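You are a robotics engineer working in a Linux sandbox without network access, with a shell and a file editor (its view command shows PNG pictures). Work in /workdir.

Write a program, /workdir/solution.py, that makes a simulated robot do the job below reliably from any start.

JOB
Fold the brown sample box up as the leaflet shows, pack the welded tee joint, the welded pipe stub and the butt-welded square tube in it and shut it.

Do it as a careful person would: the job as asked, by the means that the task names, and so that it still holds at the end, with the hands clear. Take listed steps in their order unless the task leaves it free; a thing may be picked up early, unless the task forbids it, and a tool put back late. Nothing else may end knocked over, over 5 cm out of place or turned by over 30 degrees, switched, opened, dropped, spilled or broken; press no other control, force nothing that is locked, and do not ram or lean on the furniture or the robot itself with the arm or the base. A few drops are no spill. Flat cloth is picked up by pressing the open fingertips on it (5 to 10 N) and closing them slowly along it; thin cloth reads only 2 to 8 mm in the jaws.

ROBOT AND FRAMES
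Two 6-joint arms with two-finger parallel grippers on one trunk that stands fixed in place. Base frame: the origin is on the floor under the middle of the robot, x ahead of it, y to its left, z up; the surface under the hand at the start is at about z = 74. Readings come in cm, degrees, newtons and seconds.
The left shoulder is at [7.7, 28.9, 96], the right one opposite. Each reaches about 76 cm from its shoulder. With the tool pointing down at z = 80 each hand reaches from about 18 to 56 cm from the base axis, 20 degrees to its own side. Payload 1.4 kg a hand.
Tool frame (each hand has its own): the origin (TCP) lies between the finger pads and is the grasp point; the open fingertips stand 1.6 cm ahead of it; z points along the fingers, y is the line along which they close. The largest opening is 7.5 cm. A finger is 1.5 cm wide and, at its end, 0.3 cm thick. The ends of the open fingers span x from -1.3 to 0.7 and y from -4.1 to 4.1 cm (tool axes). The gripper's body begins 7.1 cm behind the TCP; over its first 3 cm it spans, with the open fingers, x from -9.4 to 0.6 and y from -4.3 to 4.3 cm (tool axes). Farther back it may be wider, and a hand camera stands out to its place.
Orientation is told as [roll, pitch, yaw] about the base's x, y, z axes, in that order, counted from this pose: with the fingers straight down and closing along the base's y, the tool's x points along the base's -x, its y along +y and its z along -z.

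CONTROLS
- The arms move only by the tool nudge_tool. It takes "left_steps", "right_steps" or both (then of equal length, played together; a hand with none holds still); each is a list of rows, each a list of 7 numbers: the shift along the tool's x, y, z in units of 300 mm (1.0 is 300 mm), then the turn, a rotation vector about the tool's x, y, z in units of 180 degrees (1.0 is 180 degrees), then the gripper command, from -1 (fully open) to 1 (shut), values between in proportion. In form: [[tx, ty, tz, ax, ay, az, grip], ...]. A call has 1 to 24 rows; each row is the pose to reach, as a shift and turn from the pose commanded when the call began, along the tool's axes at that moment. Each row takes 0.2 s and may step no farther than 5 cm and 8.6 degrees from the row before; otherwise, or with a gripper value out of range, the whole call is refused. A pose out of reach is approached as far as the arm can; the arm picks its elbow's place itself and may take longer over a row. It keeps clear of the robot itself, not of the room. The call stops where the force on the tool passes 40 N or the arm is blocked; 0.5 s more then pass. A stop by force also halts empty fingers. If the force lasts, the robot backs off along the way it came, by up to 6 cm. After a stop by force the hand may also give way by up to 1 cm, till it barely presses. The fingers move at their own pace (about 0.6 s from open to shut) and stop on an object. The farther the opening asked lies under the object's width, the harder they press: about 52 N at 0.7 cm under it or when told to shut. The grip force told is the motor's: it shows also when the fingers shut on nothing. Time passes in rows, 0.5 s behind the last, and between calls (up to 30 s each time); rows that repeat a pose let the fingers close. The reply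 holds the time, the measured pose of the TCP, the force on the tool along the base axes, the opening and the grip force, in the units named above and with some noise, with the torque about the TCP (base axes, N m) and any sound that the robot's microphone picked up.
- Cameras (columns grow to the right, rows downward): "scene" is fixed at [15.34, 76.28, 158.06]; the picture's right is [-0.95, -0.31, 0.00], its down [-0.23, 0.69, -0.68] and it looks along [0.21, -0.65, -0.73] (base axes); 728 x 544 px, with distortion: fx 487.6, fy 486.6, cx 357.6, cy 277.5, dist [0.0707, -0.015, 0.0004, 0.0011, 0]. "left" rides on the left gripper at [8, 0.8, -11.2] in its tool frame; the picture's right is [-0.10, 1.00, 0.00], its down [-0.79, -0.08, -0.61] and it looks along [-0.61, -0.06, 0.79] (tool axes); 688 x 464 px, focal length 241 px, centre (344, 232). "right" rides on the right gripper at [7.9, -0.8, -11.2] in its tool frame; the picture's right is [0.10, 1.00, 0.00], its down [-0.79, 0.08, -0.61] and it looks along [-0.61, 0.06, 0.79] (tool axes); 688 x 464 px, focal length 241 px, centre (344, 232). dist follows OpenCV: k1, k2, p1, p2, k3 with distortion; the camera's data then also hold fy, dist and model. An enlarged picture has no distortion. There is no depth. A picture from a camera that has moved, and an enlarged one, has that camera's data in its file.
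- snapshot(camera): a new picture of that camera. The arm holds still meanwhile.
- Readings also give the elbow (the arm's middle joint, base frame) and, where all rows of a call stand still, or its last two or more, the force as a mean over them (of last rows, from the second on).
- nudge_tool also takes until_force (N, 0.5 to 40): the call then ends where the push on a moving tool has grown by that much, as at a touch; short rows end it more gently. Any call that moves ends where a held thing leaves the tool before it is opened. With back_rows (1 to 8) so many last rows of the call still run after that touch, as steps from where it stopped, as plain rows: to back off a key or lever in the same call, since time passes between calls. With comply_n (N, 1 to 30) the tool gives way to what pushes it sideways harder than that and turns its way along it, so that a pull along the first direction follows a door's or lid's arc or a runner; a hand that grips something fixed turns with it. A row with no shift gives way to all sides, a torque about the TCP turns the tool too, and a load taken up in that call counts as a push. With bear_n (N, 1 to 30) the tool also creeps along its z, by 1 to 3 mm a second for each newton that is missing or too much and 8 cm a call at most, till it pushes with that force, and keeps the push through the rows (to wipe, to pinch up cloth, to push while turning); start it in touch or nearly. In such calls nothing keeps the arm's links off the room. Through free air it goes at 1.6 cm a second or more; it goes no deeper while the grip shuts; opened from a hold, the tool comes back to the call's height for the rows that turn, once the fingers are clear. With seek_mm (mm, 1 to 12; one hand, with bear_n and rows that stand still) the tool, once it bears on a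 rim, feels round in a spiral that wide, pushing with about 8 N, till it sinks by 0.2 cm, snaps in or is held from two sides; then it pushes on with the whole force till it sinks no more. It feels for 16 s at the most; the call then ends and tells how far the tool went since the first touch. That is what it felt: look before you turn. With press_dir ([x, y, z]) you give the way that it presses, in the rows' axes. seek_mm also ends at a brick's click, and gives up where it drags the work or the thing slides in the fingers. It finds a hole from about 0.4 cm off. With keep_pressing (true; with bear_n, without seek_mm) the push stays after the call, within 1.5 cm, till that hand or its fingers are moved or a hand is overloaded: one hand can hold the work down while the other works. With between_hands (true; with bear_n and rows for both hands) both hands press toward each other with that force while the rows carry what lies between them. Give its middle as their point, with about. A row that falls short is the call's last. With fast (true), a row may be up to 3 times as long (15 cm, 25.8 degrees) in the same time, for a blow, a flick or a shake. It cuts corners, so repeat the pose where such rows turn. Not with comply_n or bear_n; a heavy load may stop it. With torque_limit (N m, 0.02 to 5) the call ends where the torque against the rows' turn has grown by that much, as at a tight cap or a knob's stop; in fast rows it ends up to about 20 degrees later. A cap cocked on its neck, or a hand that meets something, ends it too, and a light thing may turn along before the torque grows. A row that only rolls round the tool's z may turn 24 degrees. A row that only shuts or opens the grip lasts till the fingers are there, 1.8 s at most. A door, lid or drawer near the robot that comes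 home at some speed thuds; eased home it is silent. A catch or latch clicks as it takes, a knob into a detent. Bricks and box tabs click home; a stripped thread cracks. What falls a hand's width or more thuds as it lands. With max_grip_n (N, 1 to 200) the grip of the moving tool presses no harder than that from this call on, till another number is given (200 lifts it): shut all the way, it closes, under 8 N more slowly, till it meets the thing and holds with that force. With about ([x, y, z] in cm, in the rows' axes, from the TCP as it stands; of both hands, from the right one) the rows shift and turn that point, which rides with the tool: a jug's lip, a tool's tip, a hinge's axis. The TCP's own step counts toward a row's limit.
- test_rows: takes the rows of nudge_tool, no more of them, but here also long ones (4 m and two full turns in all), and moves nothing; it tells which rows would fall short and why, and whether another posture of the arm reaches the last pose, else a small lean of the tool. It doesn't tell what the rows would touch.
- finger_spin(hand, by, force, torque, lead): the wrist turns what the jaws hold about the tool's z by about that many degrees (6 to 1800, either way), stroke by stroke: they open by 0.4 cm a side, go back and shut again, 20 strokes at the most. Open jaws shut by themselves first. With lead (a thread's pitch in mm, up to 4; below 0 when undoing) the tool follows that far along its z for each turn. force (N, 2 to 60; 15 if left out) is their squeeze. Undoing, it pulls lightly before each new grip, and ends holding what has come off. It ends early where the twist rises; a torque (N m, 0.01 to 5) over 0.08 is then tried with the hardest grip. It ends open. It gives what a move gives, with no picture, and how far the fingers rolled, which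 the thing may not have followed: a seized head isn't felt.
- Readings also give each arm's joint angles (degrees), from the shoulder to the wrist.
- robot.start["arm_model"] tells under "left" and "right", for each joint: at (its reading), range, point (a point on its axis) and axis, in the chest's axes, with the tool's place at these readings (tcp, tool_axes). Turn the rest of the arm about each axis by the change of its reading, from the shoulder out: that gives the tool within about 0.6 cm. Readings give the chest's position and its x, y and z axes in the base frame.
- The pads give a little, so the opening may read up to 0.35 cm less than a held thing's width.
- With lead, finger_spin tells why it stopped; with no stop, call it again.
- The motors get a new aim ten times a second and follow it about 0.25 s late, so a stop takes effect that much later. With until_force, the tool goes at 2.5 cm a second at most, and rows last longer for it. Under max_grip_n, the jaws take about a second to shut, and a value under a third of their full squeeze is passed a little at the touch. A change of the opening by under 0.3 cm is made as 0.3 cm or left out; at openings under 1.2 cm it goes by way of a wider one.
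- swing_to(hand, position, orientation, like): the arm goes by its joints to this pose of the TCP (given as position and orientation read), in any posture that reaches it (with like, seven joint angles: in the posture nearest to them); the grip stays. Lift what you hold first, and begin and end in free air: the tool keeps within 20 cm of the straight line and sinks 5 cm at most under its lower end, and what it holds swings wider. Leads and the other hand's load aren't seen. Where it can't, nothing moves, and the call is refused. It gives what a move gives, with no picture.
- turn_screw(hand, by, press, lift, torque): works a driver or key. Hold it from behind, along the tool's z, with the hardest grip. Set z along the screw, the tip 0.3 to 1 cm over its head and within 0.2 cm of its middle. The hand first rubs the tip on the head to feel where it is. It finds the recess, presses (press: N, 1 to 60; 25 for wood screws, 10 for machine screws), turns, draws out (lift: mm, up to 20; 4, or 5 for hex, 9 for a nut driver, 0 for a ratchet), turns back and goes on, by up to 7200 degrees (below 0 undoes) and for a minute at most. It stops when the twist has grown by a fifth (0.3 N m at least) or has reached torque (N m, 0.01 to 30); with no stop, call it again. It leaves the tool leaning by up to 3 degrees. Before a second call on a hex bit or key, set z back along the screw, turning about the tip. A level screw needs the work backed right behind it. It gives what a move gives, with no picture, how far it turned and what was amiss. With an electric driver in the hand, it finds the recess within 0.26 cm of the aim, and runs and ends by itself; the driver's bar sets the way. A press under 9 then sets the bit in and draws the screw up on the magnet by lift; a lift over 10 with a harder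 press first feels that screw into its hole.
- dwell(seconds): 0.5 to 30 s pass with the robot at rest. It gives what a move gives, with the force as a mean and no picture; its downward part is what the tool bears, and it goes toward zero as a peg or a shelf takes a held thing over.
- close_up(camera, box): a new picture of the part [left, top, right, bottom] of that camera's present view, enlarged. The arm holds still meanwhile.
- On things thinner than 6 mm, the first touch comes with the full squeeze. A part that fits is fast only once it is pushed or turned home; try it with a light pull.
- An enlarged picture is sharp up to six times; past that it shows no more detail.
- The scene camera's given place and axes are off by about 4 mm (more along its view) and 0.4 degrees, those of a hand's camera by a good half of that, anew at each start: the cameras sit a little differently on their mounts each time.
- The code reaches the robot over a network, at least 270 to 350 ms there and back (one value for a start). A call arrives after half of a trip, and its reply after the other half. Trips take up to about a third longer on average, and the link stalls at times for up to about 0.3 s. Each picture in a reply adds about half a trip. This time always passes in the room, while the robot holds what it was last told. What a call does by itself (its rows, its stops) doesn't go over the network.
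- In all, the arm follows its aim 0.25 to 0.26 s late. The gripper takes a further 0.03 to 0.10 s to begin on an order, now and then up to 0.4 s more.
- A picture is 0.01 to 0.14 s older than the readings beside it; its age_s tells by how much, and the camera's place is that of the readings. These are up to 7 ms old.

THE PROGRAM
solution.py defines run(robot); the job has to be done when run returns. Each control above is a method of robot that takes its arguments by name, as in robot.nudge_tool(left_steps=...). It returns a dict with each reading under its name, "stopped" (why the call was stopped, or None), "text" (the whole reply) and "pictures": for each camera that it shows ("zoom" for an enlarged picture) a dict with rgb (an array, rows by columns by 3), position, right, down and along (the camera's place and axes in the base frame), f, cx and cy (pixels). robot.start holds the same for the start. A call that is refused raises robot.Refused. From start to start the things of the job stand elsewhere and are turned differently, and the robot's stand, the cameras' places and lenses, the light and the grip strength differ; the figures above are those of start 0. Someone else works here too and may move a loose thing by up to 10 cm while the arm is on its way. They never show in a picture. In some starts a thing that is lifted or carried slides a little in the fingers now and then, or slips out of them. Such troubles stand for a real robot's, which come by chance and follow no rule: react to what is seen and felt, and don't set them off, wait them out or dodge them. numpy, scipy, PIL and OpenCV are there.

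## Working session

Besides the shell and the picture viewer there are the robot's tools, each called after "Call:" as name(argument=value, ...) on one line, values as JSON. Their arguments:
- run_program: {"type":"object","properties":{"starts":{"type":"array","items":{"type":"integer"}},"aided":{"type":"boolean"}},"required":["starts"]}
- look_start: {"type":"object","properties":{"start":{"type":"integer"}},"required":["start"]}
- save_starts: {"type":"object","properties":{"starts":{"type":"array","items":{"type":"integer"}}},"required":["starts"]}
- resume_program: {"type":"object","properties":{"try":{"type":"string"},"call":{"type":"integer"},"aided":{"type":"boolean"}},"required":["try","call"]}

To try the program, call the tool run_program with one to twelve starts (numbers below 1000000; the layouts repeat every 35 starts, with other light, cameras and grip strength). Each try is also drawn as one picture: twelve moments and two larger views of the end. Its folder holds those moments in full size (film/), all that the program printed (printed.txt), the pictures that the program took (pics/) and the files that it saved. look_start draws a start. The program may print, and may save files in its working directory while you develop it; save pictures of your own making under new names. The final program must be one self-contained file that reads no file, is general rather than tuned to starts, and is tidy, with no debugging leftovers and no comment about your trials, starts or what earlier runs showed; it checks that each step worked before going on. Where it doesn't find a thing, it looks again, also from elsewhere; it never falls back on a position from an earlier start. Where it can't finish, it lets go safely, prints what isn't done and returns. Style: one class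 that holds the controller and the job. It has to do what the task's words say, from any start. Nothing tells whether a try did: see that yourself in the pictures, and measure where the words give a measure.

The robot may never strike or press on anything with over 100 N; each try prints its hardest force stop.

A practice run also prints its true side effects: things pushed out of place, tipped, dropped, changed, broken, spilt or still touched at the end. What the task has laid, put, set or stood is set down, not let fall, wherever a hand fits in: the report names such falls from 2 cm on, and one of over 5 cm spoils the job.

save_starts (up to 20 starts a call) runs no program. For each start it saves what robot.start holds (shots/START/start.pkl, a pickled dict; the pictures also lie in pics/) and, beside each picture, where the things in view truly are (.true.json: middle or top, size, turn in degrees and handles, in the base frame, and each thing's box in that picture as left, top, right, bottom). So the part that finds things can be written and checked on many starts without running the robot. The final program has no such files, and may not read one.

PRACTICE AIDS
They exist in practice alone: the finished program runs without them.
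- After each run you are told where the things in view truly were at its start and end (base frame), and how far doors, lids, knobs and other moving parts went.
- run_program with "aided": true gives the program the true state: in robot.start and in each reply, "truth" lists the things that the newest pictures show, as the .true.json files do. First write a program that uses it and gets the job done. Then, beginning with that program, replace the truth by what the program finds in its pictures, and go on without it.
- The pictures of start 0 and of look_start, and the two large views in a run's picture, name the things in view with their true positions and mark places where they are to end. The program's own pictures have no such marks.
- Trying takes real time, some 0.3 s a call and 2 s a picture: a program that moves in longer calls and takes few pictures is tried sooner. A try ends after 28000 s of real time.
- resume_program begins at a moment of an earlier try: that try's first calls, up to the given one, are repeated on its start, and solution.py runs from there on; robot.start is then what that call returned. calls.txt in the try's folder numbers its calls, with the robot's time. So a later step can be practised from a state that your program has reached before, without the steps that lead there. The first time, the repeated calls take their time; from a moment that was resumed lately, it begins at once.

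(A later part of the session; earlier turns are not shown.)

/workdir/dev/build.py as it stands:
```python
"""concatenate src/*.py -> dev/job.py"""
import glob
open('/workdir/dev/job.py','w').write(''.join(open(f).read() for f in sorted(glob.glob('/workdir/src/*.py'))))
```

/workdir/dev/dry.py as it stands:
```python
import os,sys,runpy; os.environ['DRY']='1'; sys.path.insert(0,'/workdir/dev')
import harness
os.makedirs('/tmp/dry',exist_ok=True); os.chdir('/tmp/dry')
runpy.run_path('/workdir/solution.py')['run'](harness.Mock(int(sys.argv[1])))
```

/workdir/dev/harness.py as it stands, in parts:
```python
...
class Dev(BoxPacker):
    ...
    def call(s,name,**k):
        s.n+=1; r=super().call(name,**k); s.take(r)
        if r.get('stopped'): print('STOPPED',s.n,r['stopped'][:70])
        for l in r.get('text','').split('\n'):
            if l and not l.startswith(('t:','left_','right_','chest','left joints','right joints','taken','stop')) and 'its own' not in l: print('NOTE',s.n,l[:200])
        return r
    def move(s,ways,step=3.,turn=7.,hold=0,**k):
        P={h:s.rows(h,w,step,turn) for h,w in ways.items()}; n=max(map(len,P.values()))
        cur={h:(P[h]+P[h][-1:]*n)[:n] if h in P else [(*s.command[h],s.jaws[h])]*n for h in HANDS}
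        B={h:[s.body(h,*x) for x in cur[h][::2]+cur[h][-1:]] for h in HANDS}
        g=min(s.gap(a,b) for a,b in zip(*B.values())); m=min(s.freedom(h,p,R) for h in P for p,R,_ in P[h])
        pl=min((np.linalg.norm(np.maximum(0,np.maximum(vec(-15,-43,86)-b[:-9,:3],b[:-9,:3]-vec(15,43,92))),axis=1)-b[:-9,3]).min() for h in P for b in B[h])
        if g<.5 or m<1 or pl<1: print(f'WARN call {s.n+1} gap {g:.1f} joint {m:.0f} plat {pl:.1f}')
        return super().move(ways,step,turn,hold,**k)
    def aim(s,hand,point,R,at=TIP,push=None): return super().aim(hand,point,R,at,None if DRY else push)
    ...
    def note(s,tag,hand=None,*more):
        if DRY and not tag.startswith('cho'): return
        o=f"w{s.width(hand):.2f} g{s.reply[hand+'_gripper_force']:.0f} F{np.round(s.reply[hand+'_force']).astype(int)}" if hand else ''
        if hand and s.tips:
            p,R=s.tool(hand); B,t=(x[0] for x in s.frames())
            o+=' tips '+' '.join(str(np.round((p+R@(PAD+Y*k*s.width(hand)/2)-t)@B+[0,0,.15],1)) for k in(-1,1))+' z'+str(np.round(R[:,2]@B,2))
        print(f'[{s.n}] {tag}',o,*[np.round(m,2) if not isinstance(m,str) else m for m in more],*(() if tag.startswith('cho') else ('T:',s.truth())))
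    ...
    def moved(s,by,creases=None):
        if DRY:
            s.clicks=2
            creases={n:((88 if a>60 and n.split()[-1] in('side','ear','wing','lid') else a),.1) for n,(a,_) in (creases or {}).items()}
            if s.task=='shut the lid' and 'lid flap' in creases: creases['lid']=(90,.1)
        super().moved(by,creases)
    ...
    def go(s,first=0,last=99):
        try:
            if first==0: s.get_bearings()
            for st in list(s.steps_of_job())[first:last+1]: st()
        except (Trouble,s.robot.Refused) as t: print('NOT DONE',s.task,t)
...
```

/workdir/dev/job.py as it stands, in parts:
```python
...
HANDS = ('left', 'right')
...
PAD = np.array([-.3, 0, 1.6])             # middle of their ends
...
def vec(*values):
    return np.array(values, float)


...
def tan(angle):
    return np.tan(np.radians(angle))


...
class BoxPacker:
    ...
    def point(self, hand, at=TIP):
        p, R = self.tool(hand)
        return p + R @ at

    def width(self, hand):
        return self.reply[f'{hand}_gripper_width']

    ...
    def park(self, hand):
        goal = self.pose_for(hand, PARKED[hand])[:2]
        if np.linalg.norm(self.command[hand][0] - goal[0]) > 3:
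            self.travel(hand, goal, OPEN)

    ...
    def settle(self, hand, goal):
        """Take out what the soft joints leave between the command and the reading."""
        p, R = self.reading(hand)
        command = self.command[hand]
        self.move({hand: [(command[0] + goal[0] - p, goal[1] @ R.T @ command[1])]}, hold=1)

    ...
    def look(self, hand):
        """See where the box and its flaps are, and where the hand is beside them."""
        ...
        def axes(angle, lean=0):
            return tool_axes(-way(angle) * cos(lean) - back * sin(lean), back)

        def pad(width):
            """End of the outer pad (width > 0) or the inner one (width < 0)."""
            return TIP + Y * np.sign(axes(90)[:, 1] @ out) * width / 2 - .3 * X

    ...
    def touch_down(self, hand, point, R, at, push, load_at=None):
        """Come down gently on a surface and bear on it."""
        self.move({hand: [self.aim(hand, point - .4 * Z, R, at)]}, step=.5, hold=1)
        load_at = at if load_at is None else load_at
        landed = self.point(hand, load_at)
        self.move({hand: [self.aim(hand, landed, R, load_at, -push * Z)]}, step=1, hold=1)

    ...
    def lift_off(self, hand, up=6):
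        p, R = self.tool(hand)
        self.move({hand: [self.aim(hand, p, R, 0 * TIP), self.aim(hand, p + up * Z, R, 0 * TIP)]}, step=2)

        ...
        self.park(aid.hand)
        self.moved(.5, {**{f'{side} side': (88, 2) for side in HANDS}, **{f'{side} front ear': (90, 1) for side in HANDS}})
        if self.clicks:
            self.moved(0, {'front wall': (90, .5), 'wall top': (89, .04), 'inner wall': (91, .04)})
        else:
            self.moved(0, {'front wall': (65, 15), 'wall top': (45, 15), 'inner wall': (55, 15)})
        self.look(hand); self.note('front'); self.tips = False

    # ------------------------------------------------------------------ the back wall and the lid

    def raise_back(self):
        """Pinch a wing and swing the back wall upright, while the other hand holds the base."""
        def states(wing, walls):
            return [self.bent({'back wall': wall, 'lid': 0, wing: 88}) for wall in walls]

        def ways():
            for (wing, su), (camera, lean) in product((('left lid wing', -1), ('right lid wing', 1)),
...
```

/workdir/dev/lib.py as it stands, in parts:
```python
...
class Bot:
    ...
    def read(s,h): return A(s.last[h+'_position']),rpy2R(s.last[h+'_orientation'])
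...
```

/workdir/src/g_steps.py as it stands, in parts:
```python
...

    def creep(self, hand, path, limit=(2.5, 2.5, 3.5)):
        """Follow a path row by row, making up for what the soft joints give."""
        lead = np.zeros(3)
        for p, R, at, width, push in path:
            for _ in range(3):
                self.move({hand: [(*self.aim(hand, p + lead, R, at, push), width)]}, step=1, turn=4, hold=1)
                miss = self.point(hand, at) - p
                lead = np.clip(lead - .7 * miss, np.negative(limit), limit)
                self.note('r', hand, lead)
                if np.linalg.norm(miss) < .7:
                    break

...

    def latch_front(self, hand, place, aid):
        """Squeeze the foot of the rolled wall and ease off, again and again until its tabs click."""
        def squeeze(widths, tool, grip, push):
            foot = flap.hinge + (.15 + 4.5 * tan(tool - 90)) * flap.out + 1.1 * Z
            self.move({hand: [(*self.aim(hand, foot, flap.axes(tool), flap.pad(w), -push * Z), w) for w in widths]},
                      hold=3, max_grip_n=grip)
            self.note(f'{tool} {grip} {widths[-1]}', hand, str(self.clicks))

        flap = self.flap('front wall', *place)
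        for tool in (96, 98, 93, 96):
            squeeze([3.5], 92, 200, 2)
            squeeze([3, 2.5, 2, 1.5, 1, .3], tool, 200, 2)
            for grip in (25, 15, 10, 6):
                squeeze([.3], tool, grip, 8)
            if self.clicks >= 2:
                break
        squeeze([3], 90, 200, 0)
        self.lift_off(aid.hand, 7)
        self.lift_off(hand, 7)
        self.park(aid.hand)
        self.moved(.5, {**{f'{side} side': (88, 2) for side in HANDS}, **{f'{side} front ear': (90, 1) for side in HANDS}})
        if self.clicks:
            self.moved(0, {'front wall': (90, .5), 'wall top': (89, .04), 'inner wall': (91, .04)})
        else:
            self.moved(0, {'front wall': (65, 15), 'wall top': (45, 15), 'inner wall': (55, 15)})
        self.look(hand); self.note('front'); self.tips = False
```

View /workdir/runs/087_start27/film.png

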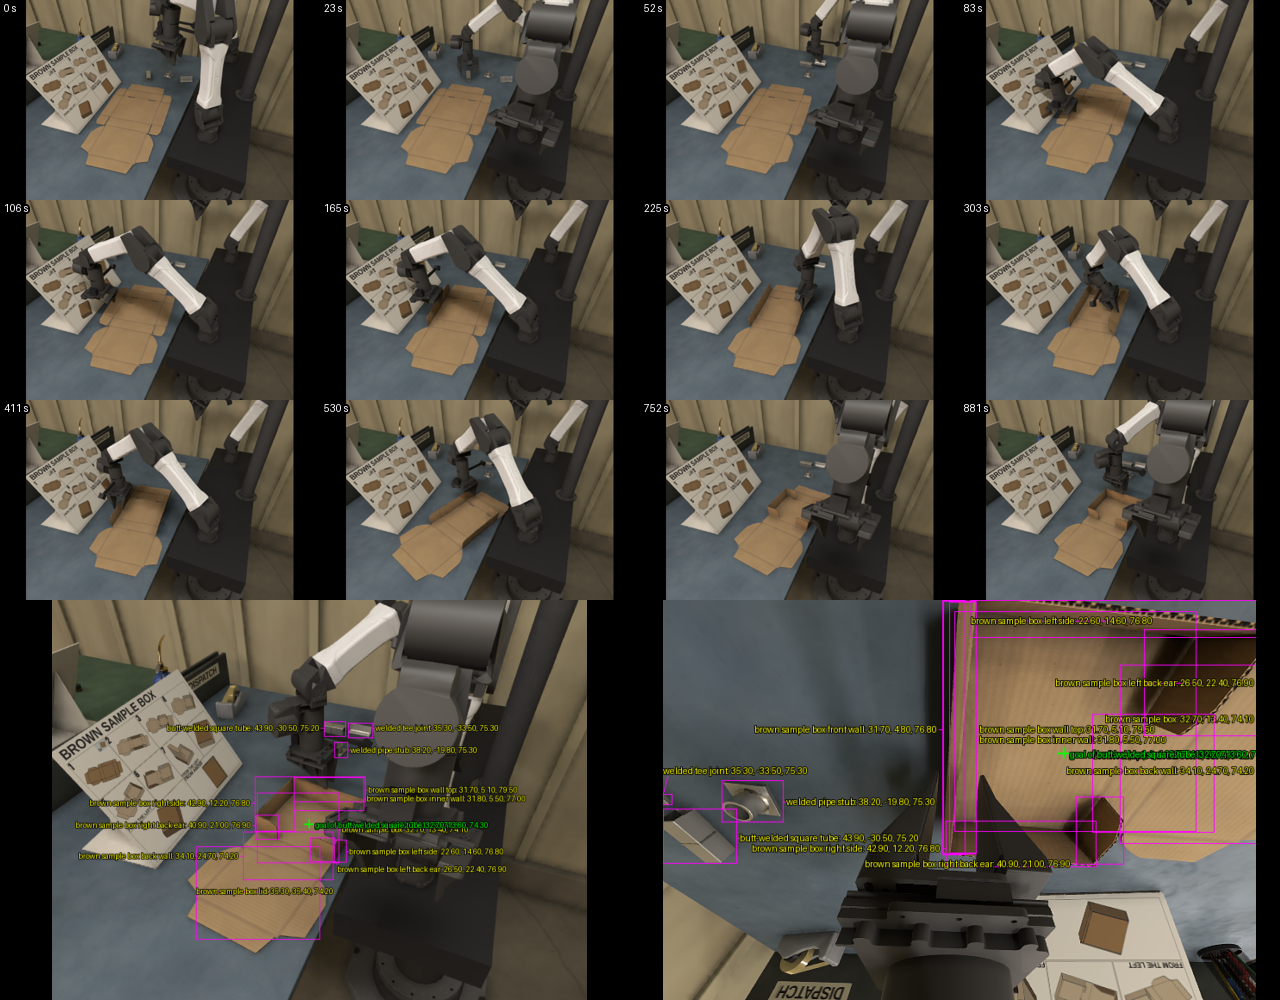

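```bash
cd /workdir
python3 - <<'E'
import re
s=open('src/g_steps.py').read()
a=s.index('    def latch_front'); b=s.index('    # ------------------------------------------------------------------ the back wall')
new='''    def latch_front(self, hand, place, aid):
        """Squeeze the foot of the rolled wall until its tabs find their slots, and press them home."""
        def squeeze(widths, tool, grip, push):
            foot = flap.hinge + (.15 + 4.5 * tan(tool - 90)) * flap.out + 1. * Z
            self.move({hand: [(*self.aim(hand, foot, flap.axes(tool), flap.pad(w), -push * Z), w) for w in widths]},
                      hold=4, max_grip_n=grip)
            self.note(f'{tool} {grip} {widths[-1]}', hand, str(self.clicks))

        flap = self.flap('front wall', *place)
        for tool in (98, 98, 101, 95, 98):
            squeeze([3, 2.5, 2, 1.5, 1, 0], tool, 200, 4)
            for grip in (25, 15, 10, 6):
                squeeze([0], tool, grip, 8)
            squeeze([3], 91, 200, 2)
            squeeze([2, 1, 0, 0], 91, 7, 0)
            if self.width(hand) < 1.3:
                break
        foot, R = self.point(hand, PAD), flap.axes(90)
        squeeze([3], 90, 200, 0)
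        for inside in (.15, .4, -.1):
            top = vec(*foot[:2], flap.hinge[2] + 5.6) - inside * flap.out
            above = self.aim(hand, top + 1.5 * Z, R, PAD)
            self.move({hand: [above, (*above, 0)]}, hold=3)
            self.settle(hand, above); self.note('above', hand)
            self.touch_down(hand, top, R, PAD, 28); self.note('press', hand, str(self.clicks))
            self.call('dwell', seconds=2); self.note('press', hand, str(self.clicks))
            self.lift_off(hand, 2)
            if self.clicks >= 2:
                break
        self.lift_off(aid.hand, 7)
        self.lift_off(hand, 3)
        self.park(aid.hand)
        self.moved(.5, {**{f'{side} side': (88, 2) for side in HANDS}, **{f'{side} front ear': (90, 1) for side in HANDS}})
        if self.clicks:
            self.moved(0, {'front wall': (90, .5), 'wall top': (89, .04), 'inner wall': (91, .04)})
        else:
            self.moved(0, {'front wall': (65, 15), 'wall top': (45, 15), 'inner wall': (55, 15)})
        self.look(hand); self.note('front'); self.tips = False

'''
s=s[:a]+new+s[b:]
s=s.replace('''    def creep(self, hand, path, limit=(2.5, 2.5, 3.5)):''','''    def creep(self, hand, path):''')
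s=s.replace('''                lead = np.clip(lead - .7 * miss, np.negative(limit), limit)
                self.note('r', hand, lead)
                if np.linalg.norm(miss) < .7:''','''                lead = np.clip(lead - .7 * miss, [-2.5, -2.5, -3.5], [2.5, 2.5, 0])
                self.note('r', hand, lead)
                if np.linalg.norm(np.maximum(miss, [-9, -9, 0])) < .7:''')
open('src/g_steps.py','w').write(s)
E
cat > solution.py <<'E'
import sys; sys.path.insert(0,'/workdir/dev')
from harness import *
def run(robot):
    b=Dev(robot,('087_start27',283)); b.show=('FW','WT','IW'); b.tips=True
    b.latch_front('right',(0,1),SimpleNamespace(hand='left'))
E
python3 dev/dry.py 27 | tail -5
```

```text
Traceback (most recent call last):
  File "<stdin>", line 3, in <module>
ValueError: substring not found
```

Call:
resume_program(try="087_start27", call=283, aided=true)

```text
start 27: the program ran to its end; ended at 880 s after 30 calls; force stops 0; side effects: none; picture: runs/088_start27/film.png
truly, at the start (base frame, cm): brown sample box middle [42.6, 14.8, 74.1], turned 8.0 degrees; welded tee joint middle [27.0, -19.1, 75.3], turned 24.0 degrees; brown sample box inside top [42.5, 15.0, 74.3], turned 8.0 degrees; welded pipe stub middle [38.2, -19.8, 75.3], turned 172.0 degrees; butt-welded square tube middle [48.7, -13.4, 75.2], turned 116.0 degrees; brown sample box inner wall middle [44.8, -2.3, 74.1], turned to -0.0 degrees (shut 90.0, open 0.0); brown sample box left front ear middle [31.4, 2.0, 74.1], turned to -0.0 degrees (shut 90.0, open 0.0); brown sample box wall top middle [44.4, 0.7, 74.1], turned to -0.0 degrees (shut 90.0, open 0.0); brown sample box left side middle [29.9, 13.2, 74.1], turned to 0.0 degrees (shut 90.0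, open 0.0); brown sample box front wall middle [44.1, 3.6, 74.1], turned to -0.0 degrees (shut 90.0, open 0.0); brown sample box left back ear middle [28.4, 24.3, 74.1], turned to 0.0 degrees (shut 90.0, open 0.0); brown sample box back wall middle [41.1, 26.1, 74.1], turned to -0.0 degrees (shut 90.0, open 0.0); brown sample box right front ear middle [56.7, 5.4, 74.1], turned to -0.0 degrees (shut 90.0, open 0.0); brown sample box left lid wing middle [27.9, 35.6, 74.1], turned to 0.0 degrees (shut 90.0, open 0.0); brown sample box right side middle [55.3, 16.5, 74.1], turned to 0.0 degrees (shut 90.0, open 0.0); brown sample box lid middle [39.6, 36.8, 74.1], turned to 0.0 degrees (shut 90.0, open 0.0)
truly, at the end (base frame, cm): brown sample box middle [32.7, 13.4, 74.1], turned -7.0 degrees; welded tee joint middle [35.3, -33.5, 75.3], turned 0.0 degrees; brown sample box inside top [32.7, 13.6, 74.3], turned -7.0 degrees; welded pipe stub middle [38.2, -19.8, 75.3], turned 172.0 degrees; butt-welded square tube middle [43.9, -30.5, 75.2], turned -180.0 degrees; brown sample box wall top middle [31.7, 5.1, 79.5], turned to 78.3 degrees (shut 90.0, open 0.0); brown sample box inner wall middle [31.8, 5.5, 77.0], turned to 100.8 degrees (shut 90.0, open 0.0); brown sample box front wall middle [31.7, 4.8, 76.8], turned to 89.6 degrees (shut 90.0, open 0.0); brown sample box left front ear middle [24.5, 6.0, 76.9], turned to 89.6 degrees (shut 90.0, open 0.0); brown sample box right front ear middle [39.0, 4.3, 76.9], turned to 89.6 degrees (shut 90.0, open 0.0); brown sample box left side middle [22.6, 14.6, 76.8], turned to 88.7 degrees (shut 90.0, open 0.0); brown sample box right side middle [42.9, 12.2, 76.8], turned to 88.7 degrees (shut 90.0, open 0.0);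 brown sample box left back ear middle [26.5, 22.4, 76.9], turned to 92.0 degrees (shut 90.0, open 0.0); brown sample box right back ear middle [41.0, 21.0, 76.9], turned to 86.7 degrees (shut 90.0, open 0.0); brown sample box back wall middle [34.1, 24.7, 74.2], turned to 0.0 degrees (shut 90.0, open 0.0); brown sample box lid middle [35.3, 35.4, 74.2], turned to -0.0 degrees (shut 90.0, open 0.0)
truly, parts that move: brown sample box inner wall turns from 90 (shut) to 0 (open) degrees: -0 at the start, -0 to 111.1 on the way, 100.8 at the end; brown sample box left front ear turns from 90 (shut) to 0 (open) degrees: -0 at the start, -0 to 97.8 on the way, 89.6 at the end; brown sample box wall top turns from 90 (shut) to 0 (open) degrees: -0 at the start, -0 to 97.3 on the way, 78.3 at the end; brown sample box left side turns from 90 (shut) to 0 (open) degrees: 0 at the start, 0 to 90.2 on the way, 88.7 at the end; brown sample box front wall turns from 90 (shut) to 0 (open) degrees: -0 at the start, -0 to 91.2 on the way, 89.6 at the end; brown sample box left back ear turns from 90 (shut) to 0 (open) degrees: 0 at the start, 0 to 92.1 on the way, 92 at the end; brown sample box back wall turns from 90 (shut) to 0 (open) degrees: -0 at the start, -0.2 to 1.1 on the way, 0 at the end; brown sample box right front ear turns from 90 (shut) to 0 (open) degrees: -0 at the start, -0 to 99.5 on the way, 89.6 at the end
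ps [-0.  -8.8  1.3] [-0.  -7.9  1.2] z[-0.  -0.1 -1. ] 0 T: FW=90 WT=69 IW=111 |32.7,13.4,-7 tilt 1 z74.3
[292] 98 25 0.3 w1.03 g27 F[-2 -3  6] tips [ 0.1 -8.9  1. ] [ 0.1 -7.8  0.9] z[-0.  -0.1 -1. ] 0 T: FW=90 WT=71 IW=109 |32.7,13.4,-7
[293] 98 15 0.3 w1.03 g16 F[-2 -3  7] tips [ 0.1 -8.9  1. ] [ 0.1 -7.9  0.9] z[-0.  -0.1 -1. ] 0 T: FW=90 WT=71 IW=109 |32.7,13.4,-7
[294] 98 10 0.3 w1.04 g12 F[-3 -3  6] tips [ 0.1 -8.9  1. ] [ 0.1 -7.8  0.9] z[-0.  -0.1 -1. ] 0 T: FW=90 WT=72 IW=108 |32.7,13.4,-7
[295] 98 6 0.3 w1.08 g7 F[-2 -3  6] tips [ 0.1 -8.9  1. ] [ 0.1 -7.8  0.9] z[-0.   -0.1  -0.99] 0 T: FW=90 WT=73 IW=107 |32.7,13.4,-7
[296] 92 200 3.5 w3.50 g0 F[1 1 1] tips [-0.1 -9.6  1. ] [-0.1 -6.1  0.8] z[-0.01 -0.07 -1.  ] 0 T: FW=90 WT=75 IW=104 |32.7,13.4,-7
[297] 93 200 0.3 w0.87 g41 F[1 3 1] tips [ 0.1 -8.8  0.8] [ 0.1 -7.9  0.8] z[ 0.01 -0.04 -1.  ] 0 T: FW=90 WT=76 IW=104 |32.7,13.4,-7
[298] 93 25 0.3 w0.87 g27 F[-1 -1  6] tips [ 0.1 -8.7  0.8] [ 0.1 -7.9  0.7] z[ 0.01 -0.04 -1.  ] 0 T: FW=90 WT=76 IW=104 |32.7,13.4,-7
[299] 93 15 0.3 w0.89 g17 F[-2 -1  6] tips [ 0.1 -8.7  0.8] [ 0.1 -7.8  0.7] z[ 0.01 -0.04 -1.  ] 0 T: FW=90 WT=76 IW=104 |32.7,13.4,-7
[300] 93 10 0.3 w0.91 g12 F[-1 -1  6] tips [ 0.1 -8.8  0.7] [ 0.1 -7.9  0.7] z[ 0.   -0.04 -1.  ] 0 T: FW=90 WT=76 IW=104 |32.7,13.4,-7
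[301] 93 6 0.3 w0.93 g6 F[1 2 6] tips [ 0.1 -8.8  0.7] [ 0.1 -7.9  0.7] z[ 0.01 -0.04 -1.  ] 0 T: FW=90 WT=77 IW=103 |32.7,13.4,-7
[302] 92 200 3.5 w3.53 g0 F[-2 -3  2] tips [ -0.1 -10.1   1.1] [-0.1 -6.6  0.8] z[-0.02 -0.08 -1.  ] 0 T: FW=90 WT=77 IW=102 |32.7,13.4,-7
[303] 96 200 0.3 w0.91 g44 F[0 1 0] tips [ 0.2 -8.8  0.9] [ 0.2 -7.9  0.9] z[ 0.   -0.07 -1.  ] 0 T: FW=90 WT=78 IW=103 |32.7,13.4,-7
[304] 96 25 0.3 w0.93 g27 F[ 0 -1  7] tips [ 0.3 -8.8  0.8] [ 0.3 -7.9  0.8] z[ 0.01 -0.08 -1.  ] 0 T: FW=90 WT=78 IW=102 |32.7,13.4,-7
[305] 96 15 0.3 w0.95 g16 F[-1 -2  6] tips [ 0.3 -8.8  0.9] [ 0.3 -7.9  0.8] z[ 0.01 -0.08 -1.  ] 0 T: FW=90 WT=78 IW=102 |32.7,13.4,-7
[306] 96 10 0.3 w0.97 g12 F[-1 -1  6] tips [ 0.3 -8.8  0.8] [ 0.3 -7.9  0.8] z[ 0.01 -0.08 -1.  ] 0 T: FW=90 WT=78 IW=102 |32.7,13.4,-7
[307] 96 6 0.3 w0.99 g7 F[-1 -1  5] tips [ 0.3 -8.8  0.9] [ 0.3 -7.9  0.8] z[ 0.01 -0.08 -1.  ] 0 T: FW=90 WT=78 IW=102 |32.7,13.4,-7
[308] 90 200 3 w3.04 g0 F[ 1  0 -1] tips [-0.  -9.1  0.9] [-0.  -6.   0.8] z[-0.   -0.01 -1.  ] 0 T: FW=90 WT=78 IW=101 |32.7,13.4,-7
[313] look [202, 90] [0.3 0.  0.2] WT-21 IW-51 RBE+3 BAD
[313] front  T: FW=90 WT=78 IW=101 |32.7,13.4,-7
```

```bash
cd /workdir; python3 - <<'E'
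import re
s=open('src/g_steps.py').read()
a=s.index('    def latch_front')
new='''    def latch_front(self, hand, place, aid):
        """Squeeze the foot of the rolled wall until its tabs find their slots, and press them home."""
        def squeeze(widths, tool, grip, push):
            foot = flap.hinge + (.15 + 4.5 * tan(tool - 90)) * flap.out + 1. * Z
            self.move({hand: [(*self.aim(hand, foot, flap.axes(tool), flap.pad(w), -push * Z), w) for w in widths]},
                      hold=4, max_grip_n=grip)
            self.note(f'{tool} {grip} {widths[-1]}', hand, str(self.clicks))

        flap = self.flap('front wall', *place)
        for tool in (98, 98, 101, 95, 98):
            squeeze([3, 2.5, 2, 1.5, 1, 0], tool, 200, 4)
            for grip in (25, 15, 10, 6):
                squeeze([0], tool, grip, 8)
            squeeze([3], 91, 200, 2)
            squeeze([2, 1, 0, 0], 91, 7, 0)
            if self.width(hand) < 1.3:
                break
        foot, R = self.point(hand, PAD), flap.axes(90)
        squeeze([3], 90, 200, 0)
        for inside in (.15, .4, -.1):
            top = vec(*foot[:2], flap.hinge[2] + 5.6) - inside * flap.out
            above = self.aim(hand, top + 1.5 * Z, R, PAD)
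            self.move({hand: [above, (*above, 0)]}, hold=3)
            self.settle(hand, above); self.note('above', hand)
            self.touch_down(hand, top, R, PAD, 28); self.note('press', hand, str(self.clicks))
            self.call('dwell', seconds=2); self.note('press', hand, str(self.clicks))
            self.lift_off(hand, 2)
            if self.clicks >= 2:
                break
        self.lift_off(aid.hand, 7)
        self.lift_off(hand, 3)
        self.park(aid.hand)
        self.moved(.5, {**{f'{side} side': (88, 2) for side in HANDS}, **{f'{side} front ear': (90, 1) for side in HANDS}})
        if self.clicks:
            self.moved(0, {'front wall': (90, .5), 'wall top': (89, .04), 'inner wall': (91, .04)})
        else:
            self.moved(0, {'front wall': (65, 15), 'wall top': (45, 15), 'inner wall': (55, 15)})
        self.look(hand); self.note('front'); self.tips = False
'''
s=s[:a]+new
s=s.replace('''    def creep(self, hand, path, limit=(2.5, 2.5, 3.5)):''','''    def creep(self, hand, path):''')
s=s.replace('''                lead = np.clip(lead - .7 * miss, np.negative(limit), limit)
                self.note('r', hand, lead)
                if np.linalg.norm(miss) < .7:''','''                lead = np.clip(lead - .7 * miss, [-2.5, -2.5, -3.5], [2.5, 2.5, 0])
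                self.note('r', hand, lead)
                if np.linalg.norm(np.maximum(miss, [-9, -9, 0])) < .7:''')
open('src/g_steps.py','w').write(s)
E
python3 dev/dry.py 27 | tail -5; grep -c "press them home" dev/job.py
```

```text
1
```

Call:
resume_program(try="087_start27", call=283, aided=true)

```text
start 27: the program ran to its end; ended at 863 s after 19 calls; force stops 0; side effects: none; picture: runs/089_start27/film.png
truly, at the start (base frame, cm): brown sample box middle [42.6, 14.8, 74.1], turned 8.0 degrees; welded tee joint middle [27.0, -19.1, 75.3], turned 24.0 degrees; brown sample box inside top [42.5, 15.0, 74.3], turned 8.0 degrees; welded pipe stub middle [38.2, -19.8, 75.3], turned 172.0 degrees; butt-welded square tube middle [48.7, -13.4, 75.2], turned 116.0 degrees; brown sample box inner wall middle [44.8, -2.3, 74.1], turned to -0.0 degrees (shut 90.0, open 0.0); brown sample box left front ear middle [31.4, 2.0, 74.1], turned to -0.0 degrees (shut 90.0, open 0.0); brown sample box wall top middle [44.4, 0.7, 74.1], turned to -0.0 degrees (shut 90.0, open 0.0); brown sample box left side middle [29.9, 13.2, 74.1], turned to 0.0 degrees (shut 90.0, open 0.0); brown sample box front wall middle [44.1, 3.6, 74.1], turned to -0.0 degrees (shut 90.0, open 0.0); brown sample box left back ear middle [28.4, 24.3, 74.1], turned to 0.0 degrees (shut 90.0, open 0.0); brown sample box back wall middle [41.1, 26.1, 74.1], turned to -0.0 degrees (shut 90.0, open 0.0); brown sample box right front ear middle [56.7, 5.4, 74.1], turned to -0.0 degrees (shut 90.0, open 0.0); brown sample box left lid wing middle [27.9, 35.6, 74.1], turned to 0.0 degrees (shut 90.0, open 0.0); brown sample box right side middle [55.3, 16.5, 74.1],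 turned to 0.0 degrees (shut 90.0, open 0.0); brown sample box lid middle [39.6, 36.8, 74.1], turned to 0.0 degrees (shut 90.0, open 0.0)
truly, at the end (base frame, cm): brown sample box middle [32.7, 13.4, 74.1], turned -7.0 degrees; welded tee joint middle [35.3, -33.5, 75.3], turned 0.0 degrees; brown sample box inside top [32.7, 13.5, 74.3], turned -7.0 degrees; welded pipe stub middle [38.2, -19.8, 75.3], turned 172.0 degrees; butt-welded square tube middle [43.9, -30.5, 75.2], turned -180.0 degrees; brown sample box wall top middle [31.7, 5.1, 79.4], turned to 93.1 degrees (shut 90.0, open 0.0); brown sample box front wall middle [31.7, 4.7, 76.8], turned to 89.5 degrees (shut 90.0, open 0.0); brown sample box inner wall middle [31.8, 5.4, 76.8], turned to 86.1 degrees (shut 90.0, open 0.0); brown sample box left front ear middle [24.5, 5.9, 76.8], turned to 89.6 degrees (shut 90.0, open 0.0); brown sample box right front ear middle [38.9, 4.2, 76.8], turned to 89.6 degrees (shut 90.0, open 0.0); brown sample box left side middle [22.6, 14.6, 76.8], turned to 89.6 degrees (shut 90.0, open 0.0); brown sample box right side middle [42.8, 12.2, 76.8], turned to 89.6 degrees (shut 90.0, open 0.0); brown sample box left back ear middle [26.5, 22.4, 76.8], turned to 92.0 degrees (shut 90.0, open 0.0); brown sample box right back ear middle [40.9, 20.9, 76.8], turned to 86.7 degrees (shut 90.0, open 0.0); brown sample box back wall middle [34.0, 24.6, 74.1], turned to 0.0 degrees (shut 90.0, open 0.0); brown sample box lid middle [35.3, 35.3, 74.1], turned to -0.0 degrees (shut 90.0, open 0.0)
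truly, parts that move: brown sample box inner wall turns from 90 (shut) to 0 (open) degrees: -0 at the start, -0 to 111.1 on the way, 86.1 at the end; brown sample box left front ear turns from 90 (shut) to 0 (open) degrees: -0 at the start, -0 to 89.6 on the way, 89.6 at the end; brown sample box wall top turns from 90 (shut) to 0 (open) degrees: -0 at the start, -0 to 96.8 on the way, 93.1 at the end; brown sample box left side turns from 90 (shut) to 0 (open) degrees: 0 at the start, 0 to 90.2 on the way, 89.6 at the end; brown sample box front wall turns from 90 (shut) to 0 (open) degrees: -0 at the start, -0 to 90.5 on the way, 89.5 at the end; brown sample box left back ear turns from 90 (shut) to 0 (open) degrees: 0 at the start, 0 to 92 on the way, 92 at the end; brown sample box back wall turns from 90 (shut) to 0 (open) degrees: -0 at the start, -0 to 0.2 on the way, 0 at the end; brown sample box right front ear turns from 90 (shut) to 0 (open) degrees: -0 at the start, -0 to 89.6 on the way, 89.6 at the end
[284] 98 200 0 w0.95 g52 F[ 0 -2  5] tips [-0.  -8.8  1.9] [-0.  -7.9  1.8] z[-0.01 -0.08 -1.  ] 0 T: FW=90 WT=69 IW=111 |32.8,13.3,-7
[285] 98 25 0 w0.97 g27 F[-2 -2 10] tips [ 0.  -8.8  1.9] [ 0.  -7.8  1.8] z[-0.01 -0.09 -1.  ] 0 T: FW=90 WT=69 IW=111 |32.8,13.3,-7
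[286] 98 15 0 w0.99 g17 F[-2 -3  9] tips [ 0.  -8.8  1.9] [ 0.  -7.8  1.8] z[-0.01 -0.09 -1.  ] 0 T: FW=90 WT=70 IW=110 |32.8,13.3,-7
[287] 98 10 0 w1.01 g12 F[ 1  0 10] tips [ 0.  -8.8  1.8] [ 0.  -7.8  1.7] z[-0.01 -0.08 -1.  ] 0 T: FW=90 WT=76 IW=104 |32.8,13.3,-7
[288] 98 6 0 w1.03 g6 F[-1 -2  8] tips [ 0.  -8.8  1.7] [ 0.  -7.8  1.6] z[-0.01 -0.09 -1.  ] 0 T: FW=90 WT=79 IW=101 |32.8,13.3,-7
NOTE 289 heard: click, click
[289] 91 200 3 w2.94 g0 F[2 0 2] tips [ -0.1 -10.3   1. ] [-0.1 -7.4  0.8] z[-0.   -0.07 -1.  ] 2 T: FW=90 WT=80 IW=99 |32.8,13.3,-7
[290] 91 7 0 w0.91 g9 F[0 2 1] tips [-0.  -8.8  0.9] [-0.  -7.9  0.9] z[ 0. -0. -1.] 2 T: FW=90 WT=81 IW=100 |32.8,13.3,-7
[291] 90 200 3 w3.02 g0 F[ 0 -1  1] tips [-0.  -9.2  1.1] [-0.  -6.1  1. ] z[-0.   -0.01 -1.  ] 2 T: FW=90 WT=80 IW=99 |32.8,13.3,-7
[293] above w0.00 g38 F[2 1 0] tips [-0.1 -8.2  7.2] [-0.1 -8.2  7.2] z[ 0. -0. -1.] T: FW=90 WT=80 IW=99 |32.8,13.3,-7
[295] press w0.00 g38 F[-1 -2 26] tips [-0.1 -8.3  5.7] [-0.1 -8.3  5.7] z[ 0.   -0.01 -1.  ] 2 T: FW=90 WT=92 IW=87 |32.8,13.3,-7
[296] press w0.00 g39 F[ 0  0 25] tips [-0.1 -8.3  5.7] [-0.1 -8.3  5.7] z[ 0.   -0.01 -1.  ] 2 T: FW=90 WT=93 IW=86 |32.8,13.3,-7
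[302] front  T: FW=90 WT=93 IW=86 |32.7,13.4,-7
```

```bash
cd /workdir
cat > solution.py <<'E'
import sys; sys.path.insert(0,'/workdir/dev')
from harness import *
def run(robot):
    b=Dev(robot,('089_start27',302)); b.show=('BW','L','LF','LLW','RLW','LBE','RBE')
    b.go(5)
E
python3 dev/dry.py 27 | tail -25
```

```text
[360] choose  9.0 [32.48 13.75 -6.93]
[360] chose  left ('lid flap', 0, -1, 120) None 9.0
MARK flaplid call 384 t 862.0
[384] choose  -4.9 [ 34.5  19.  -28. ]
[394] choose  -0.63 [ 34.5  19.  -28. ]
[394] chose  left ('left lid wing', -1, -20) (-1, -10, 28) -0.63
WARN call 410 gap -2.2 joint 3 plat 4.0
WARN call 412 gap -2.1 joint 17 plat 4.0
WARN call 415 gap -2.9 joint 28 plat 6.1
WARN call 416 gap -4.2 joint 8 plat 6.8
MARK wallback call 419 t 862.0
[419] choose  4.53 [ 34.5  19.  -28. ]
[419] chose  right (-1, 24) None 4.53
[436] choose  3.41 [ 30.   4. -28.]
[448] choose  8.76 [ 30.   4. -28.]
[448] chose  right (-1, 0) None 8.76
[465] choose  8.69 [ 30.   4. -28.]
[465] chose  right (-1, 0) None 8.69
MARK samplesthe call 480 t 862.0
[480] choose  4.39 [ 33.   7. -28.]
[492] choose  8.03 [ 33.   7. -28.]
[492] chose  left (0, -1) 0 8.03
WARN call 510 gap 3.0 joint 15 plat -0.8
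MARK over call 512 t 862.0
MARK lidthe call 526 t 862.0
```

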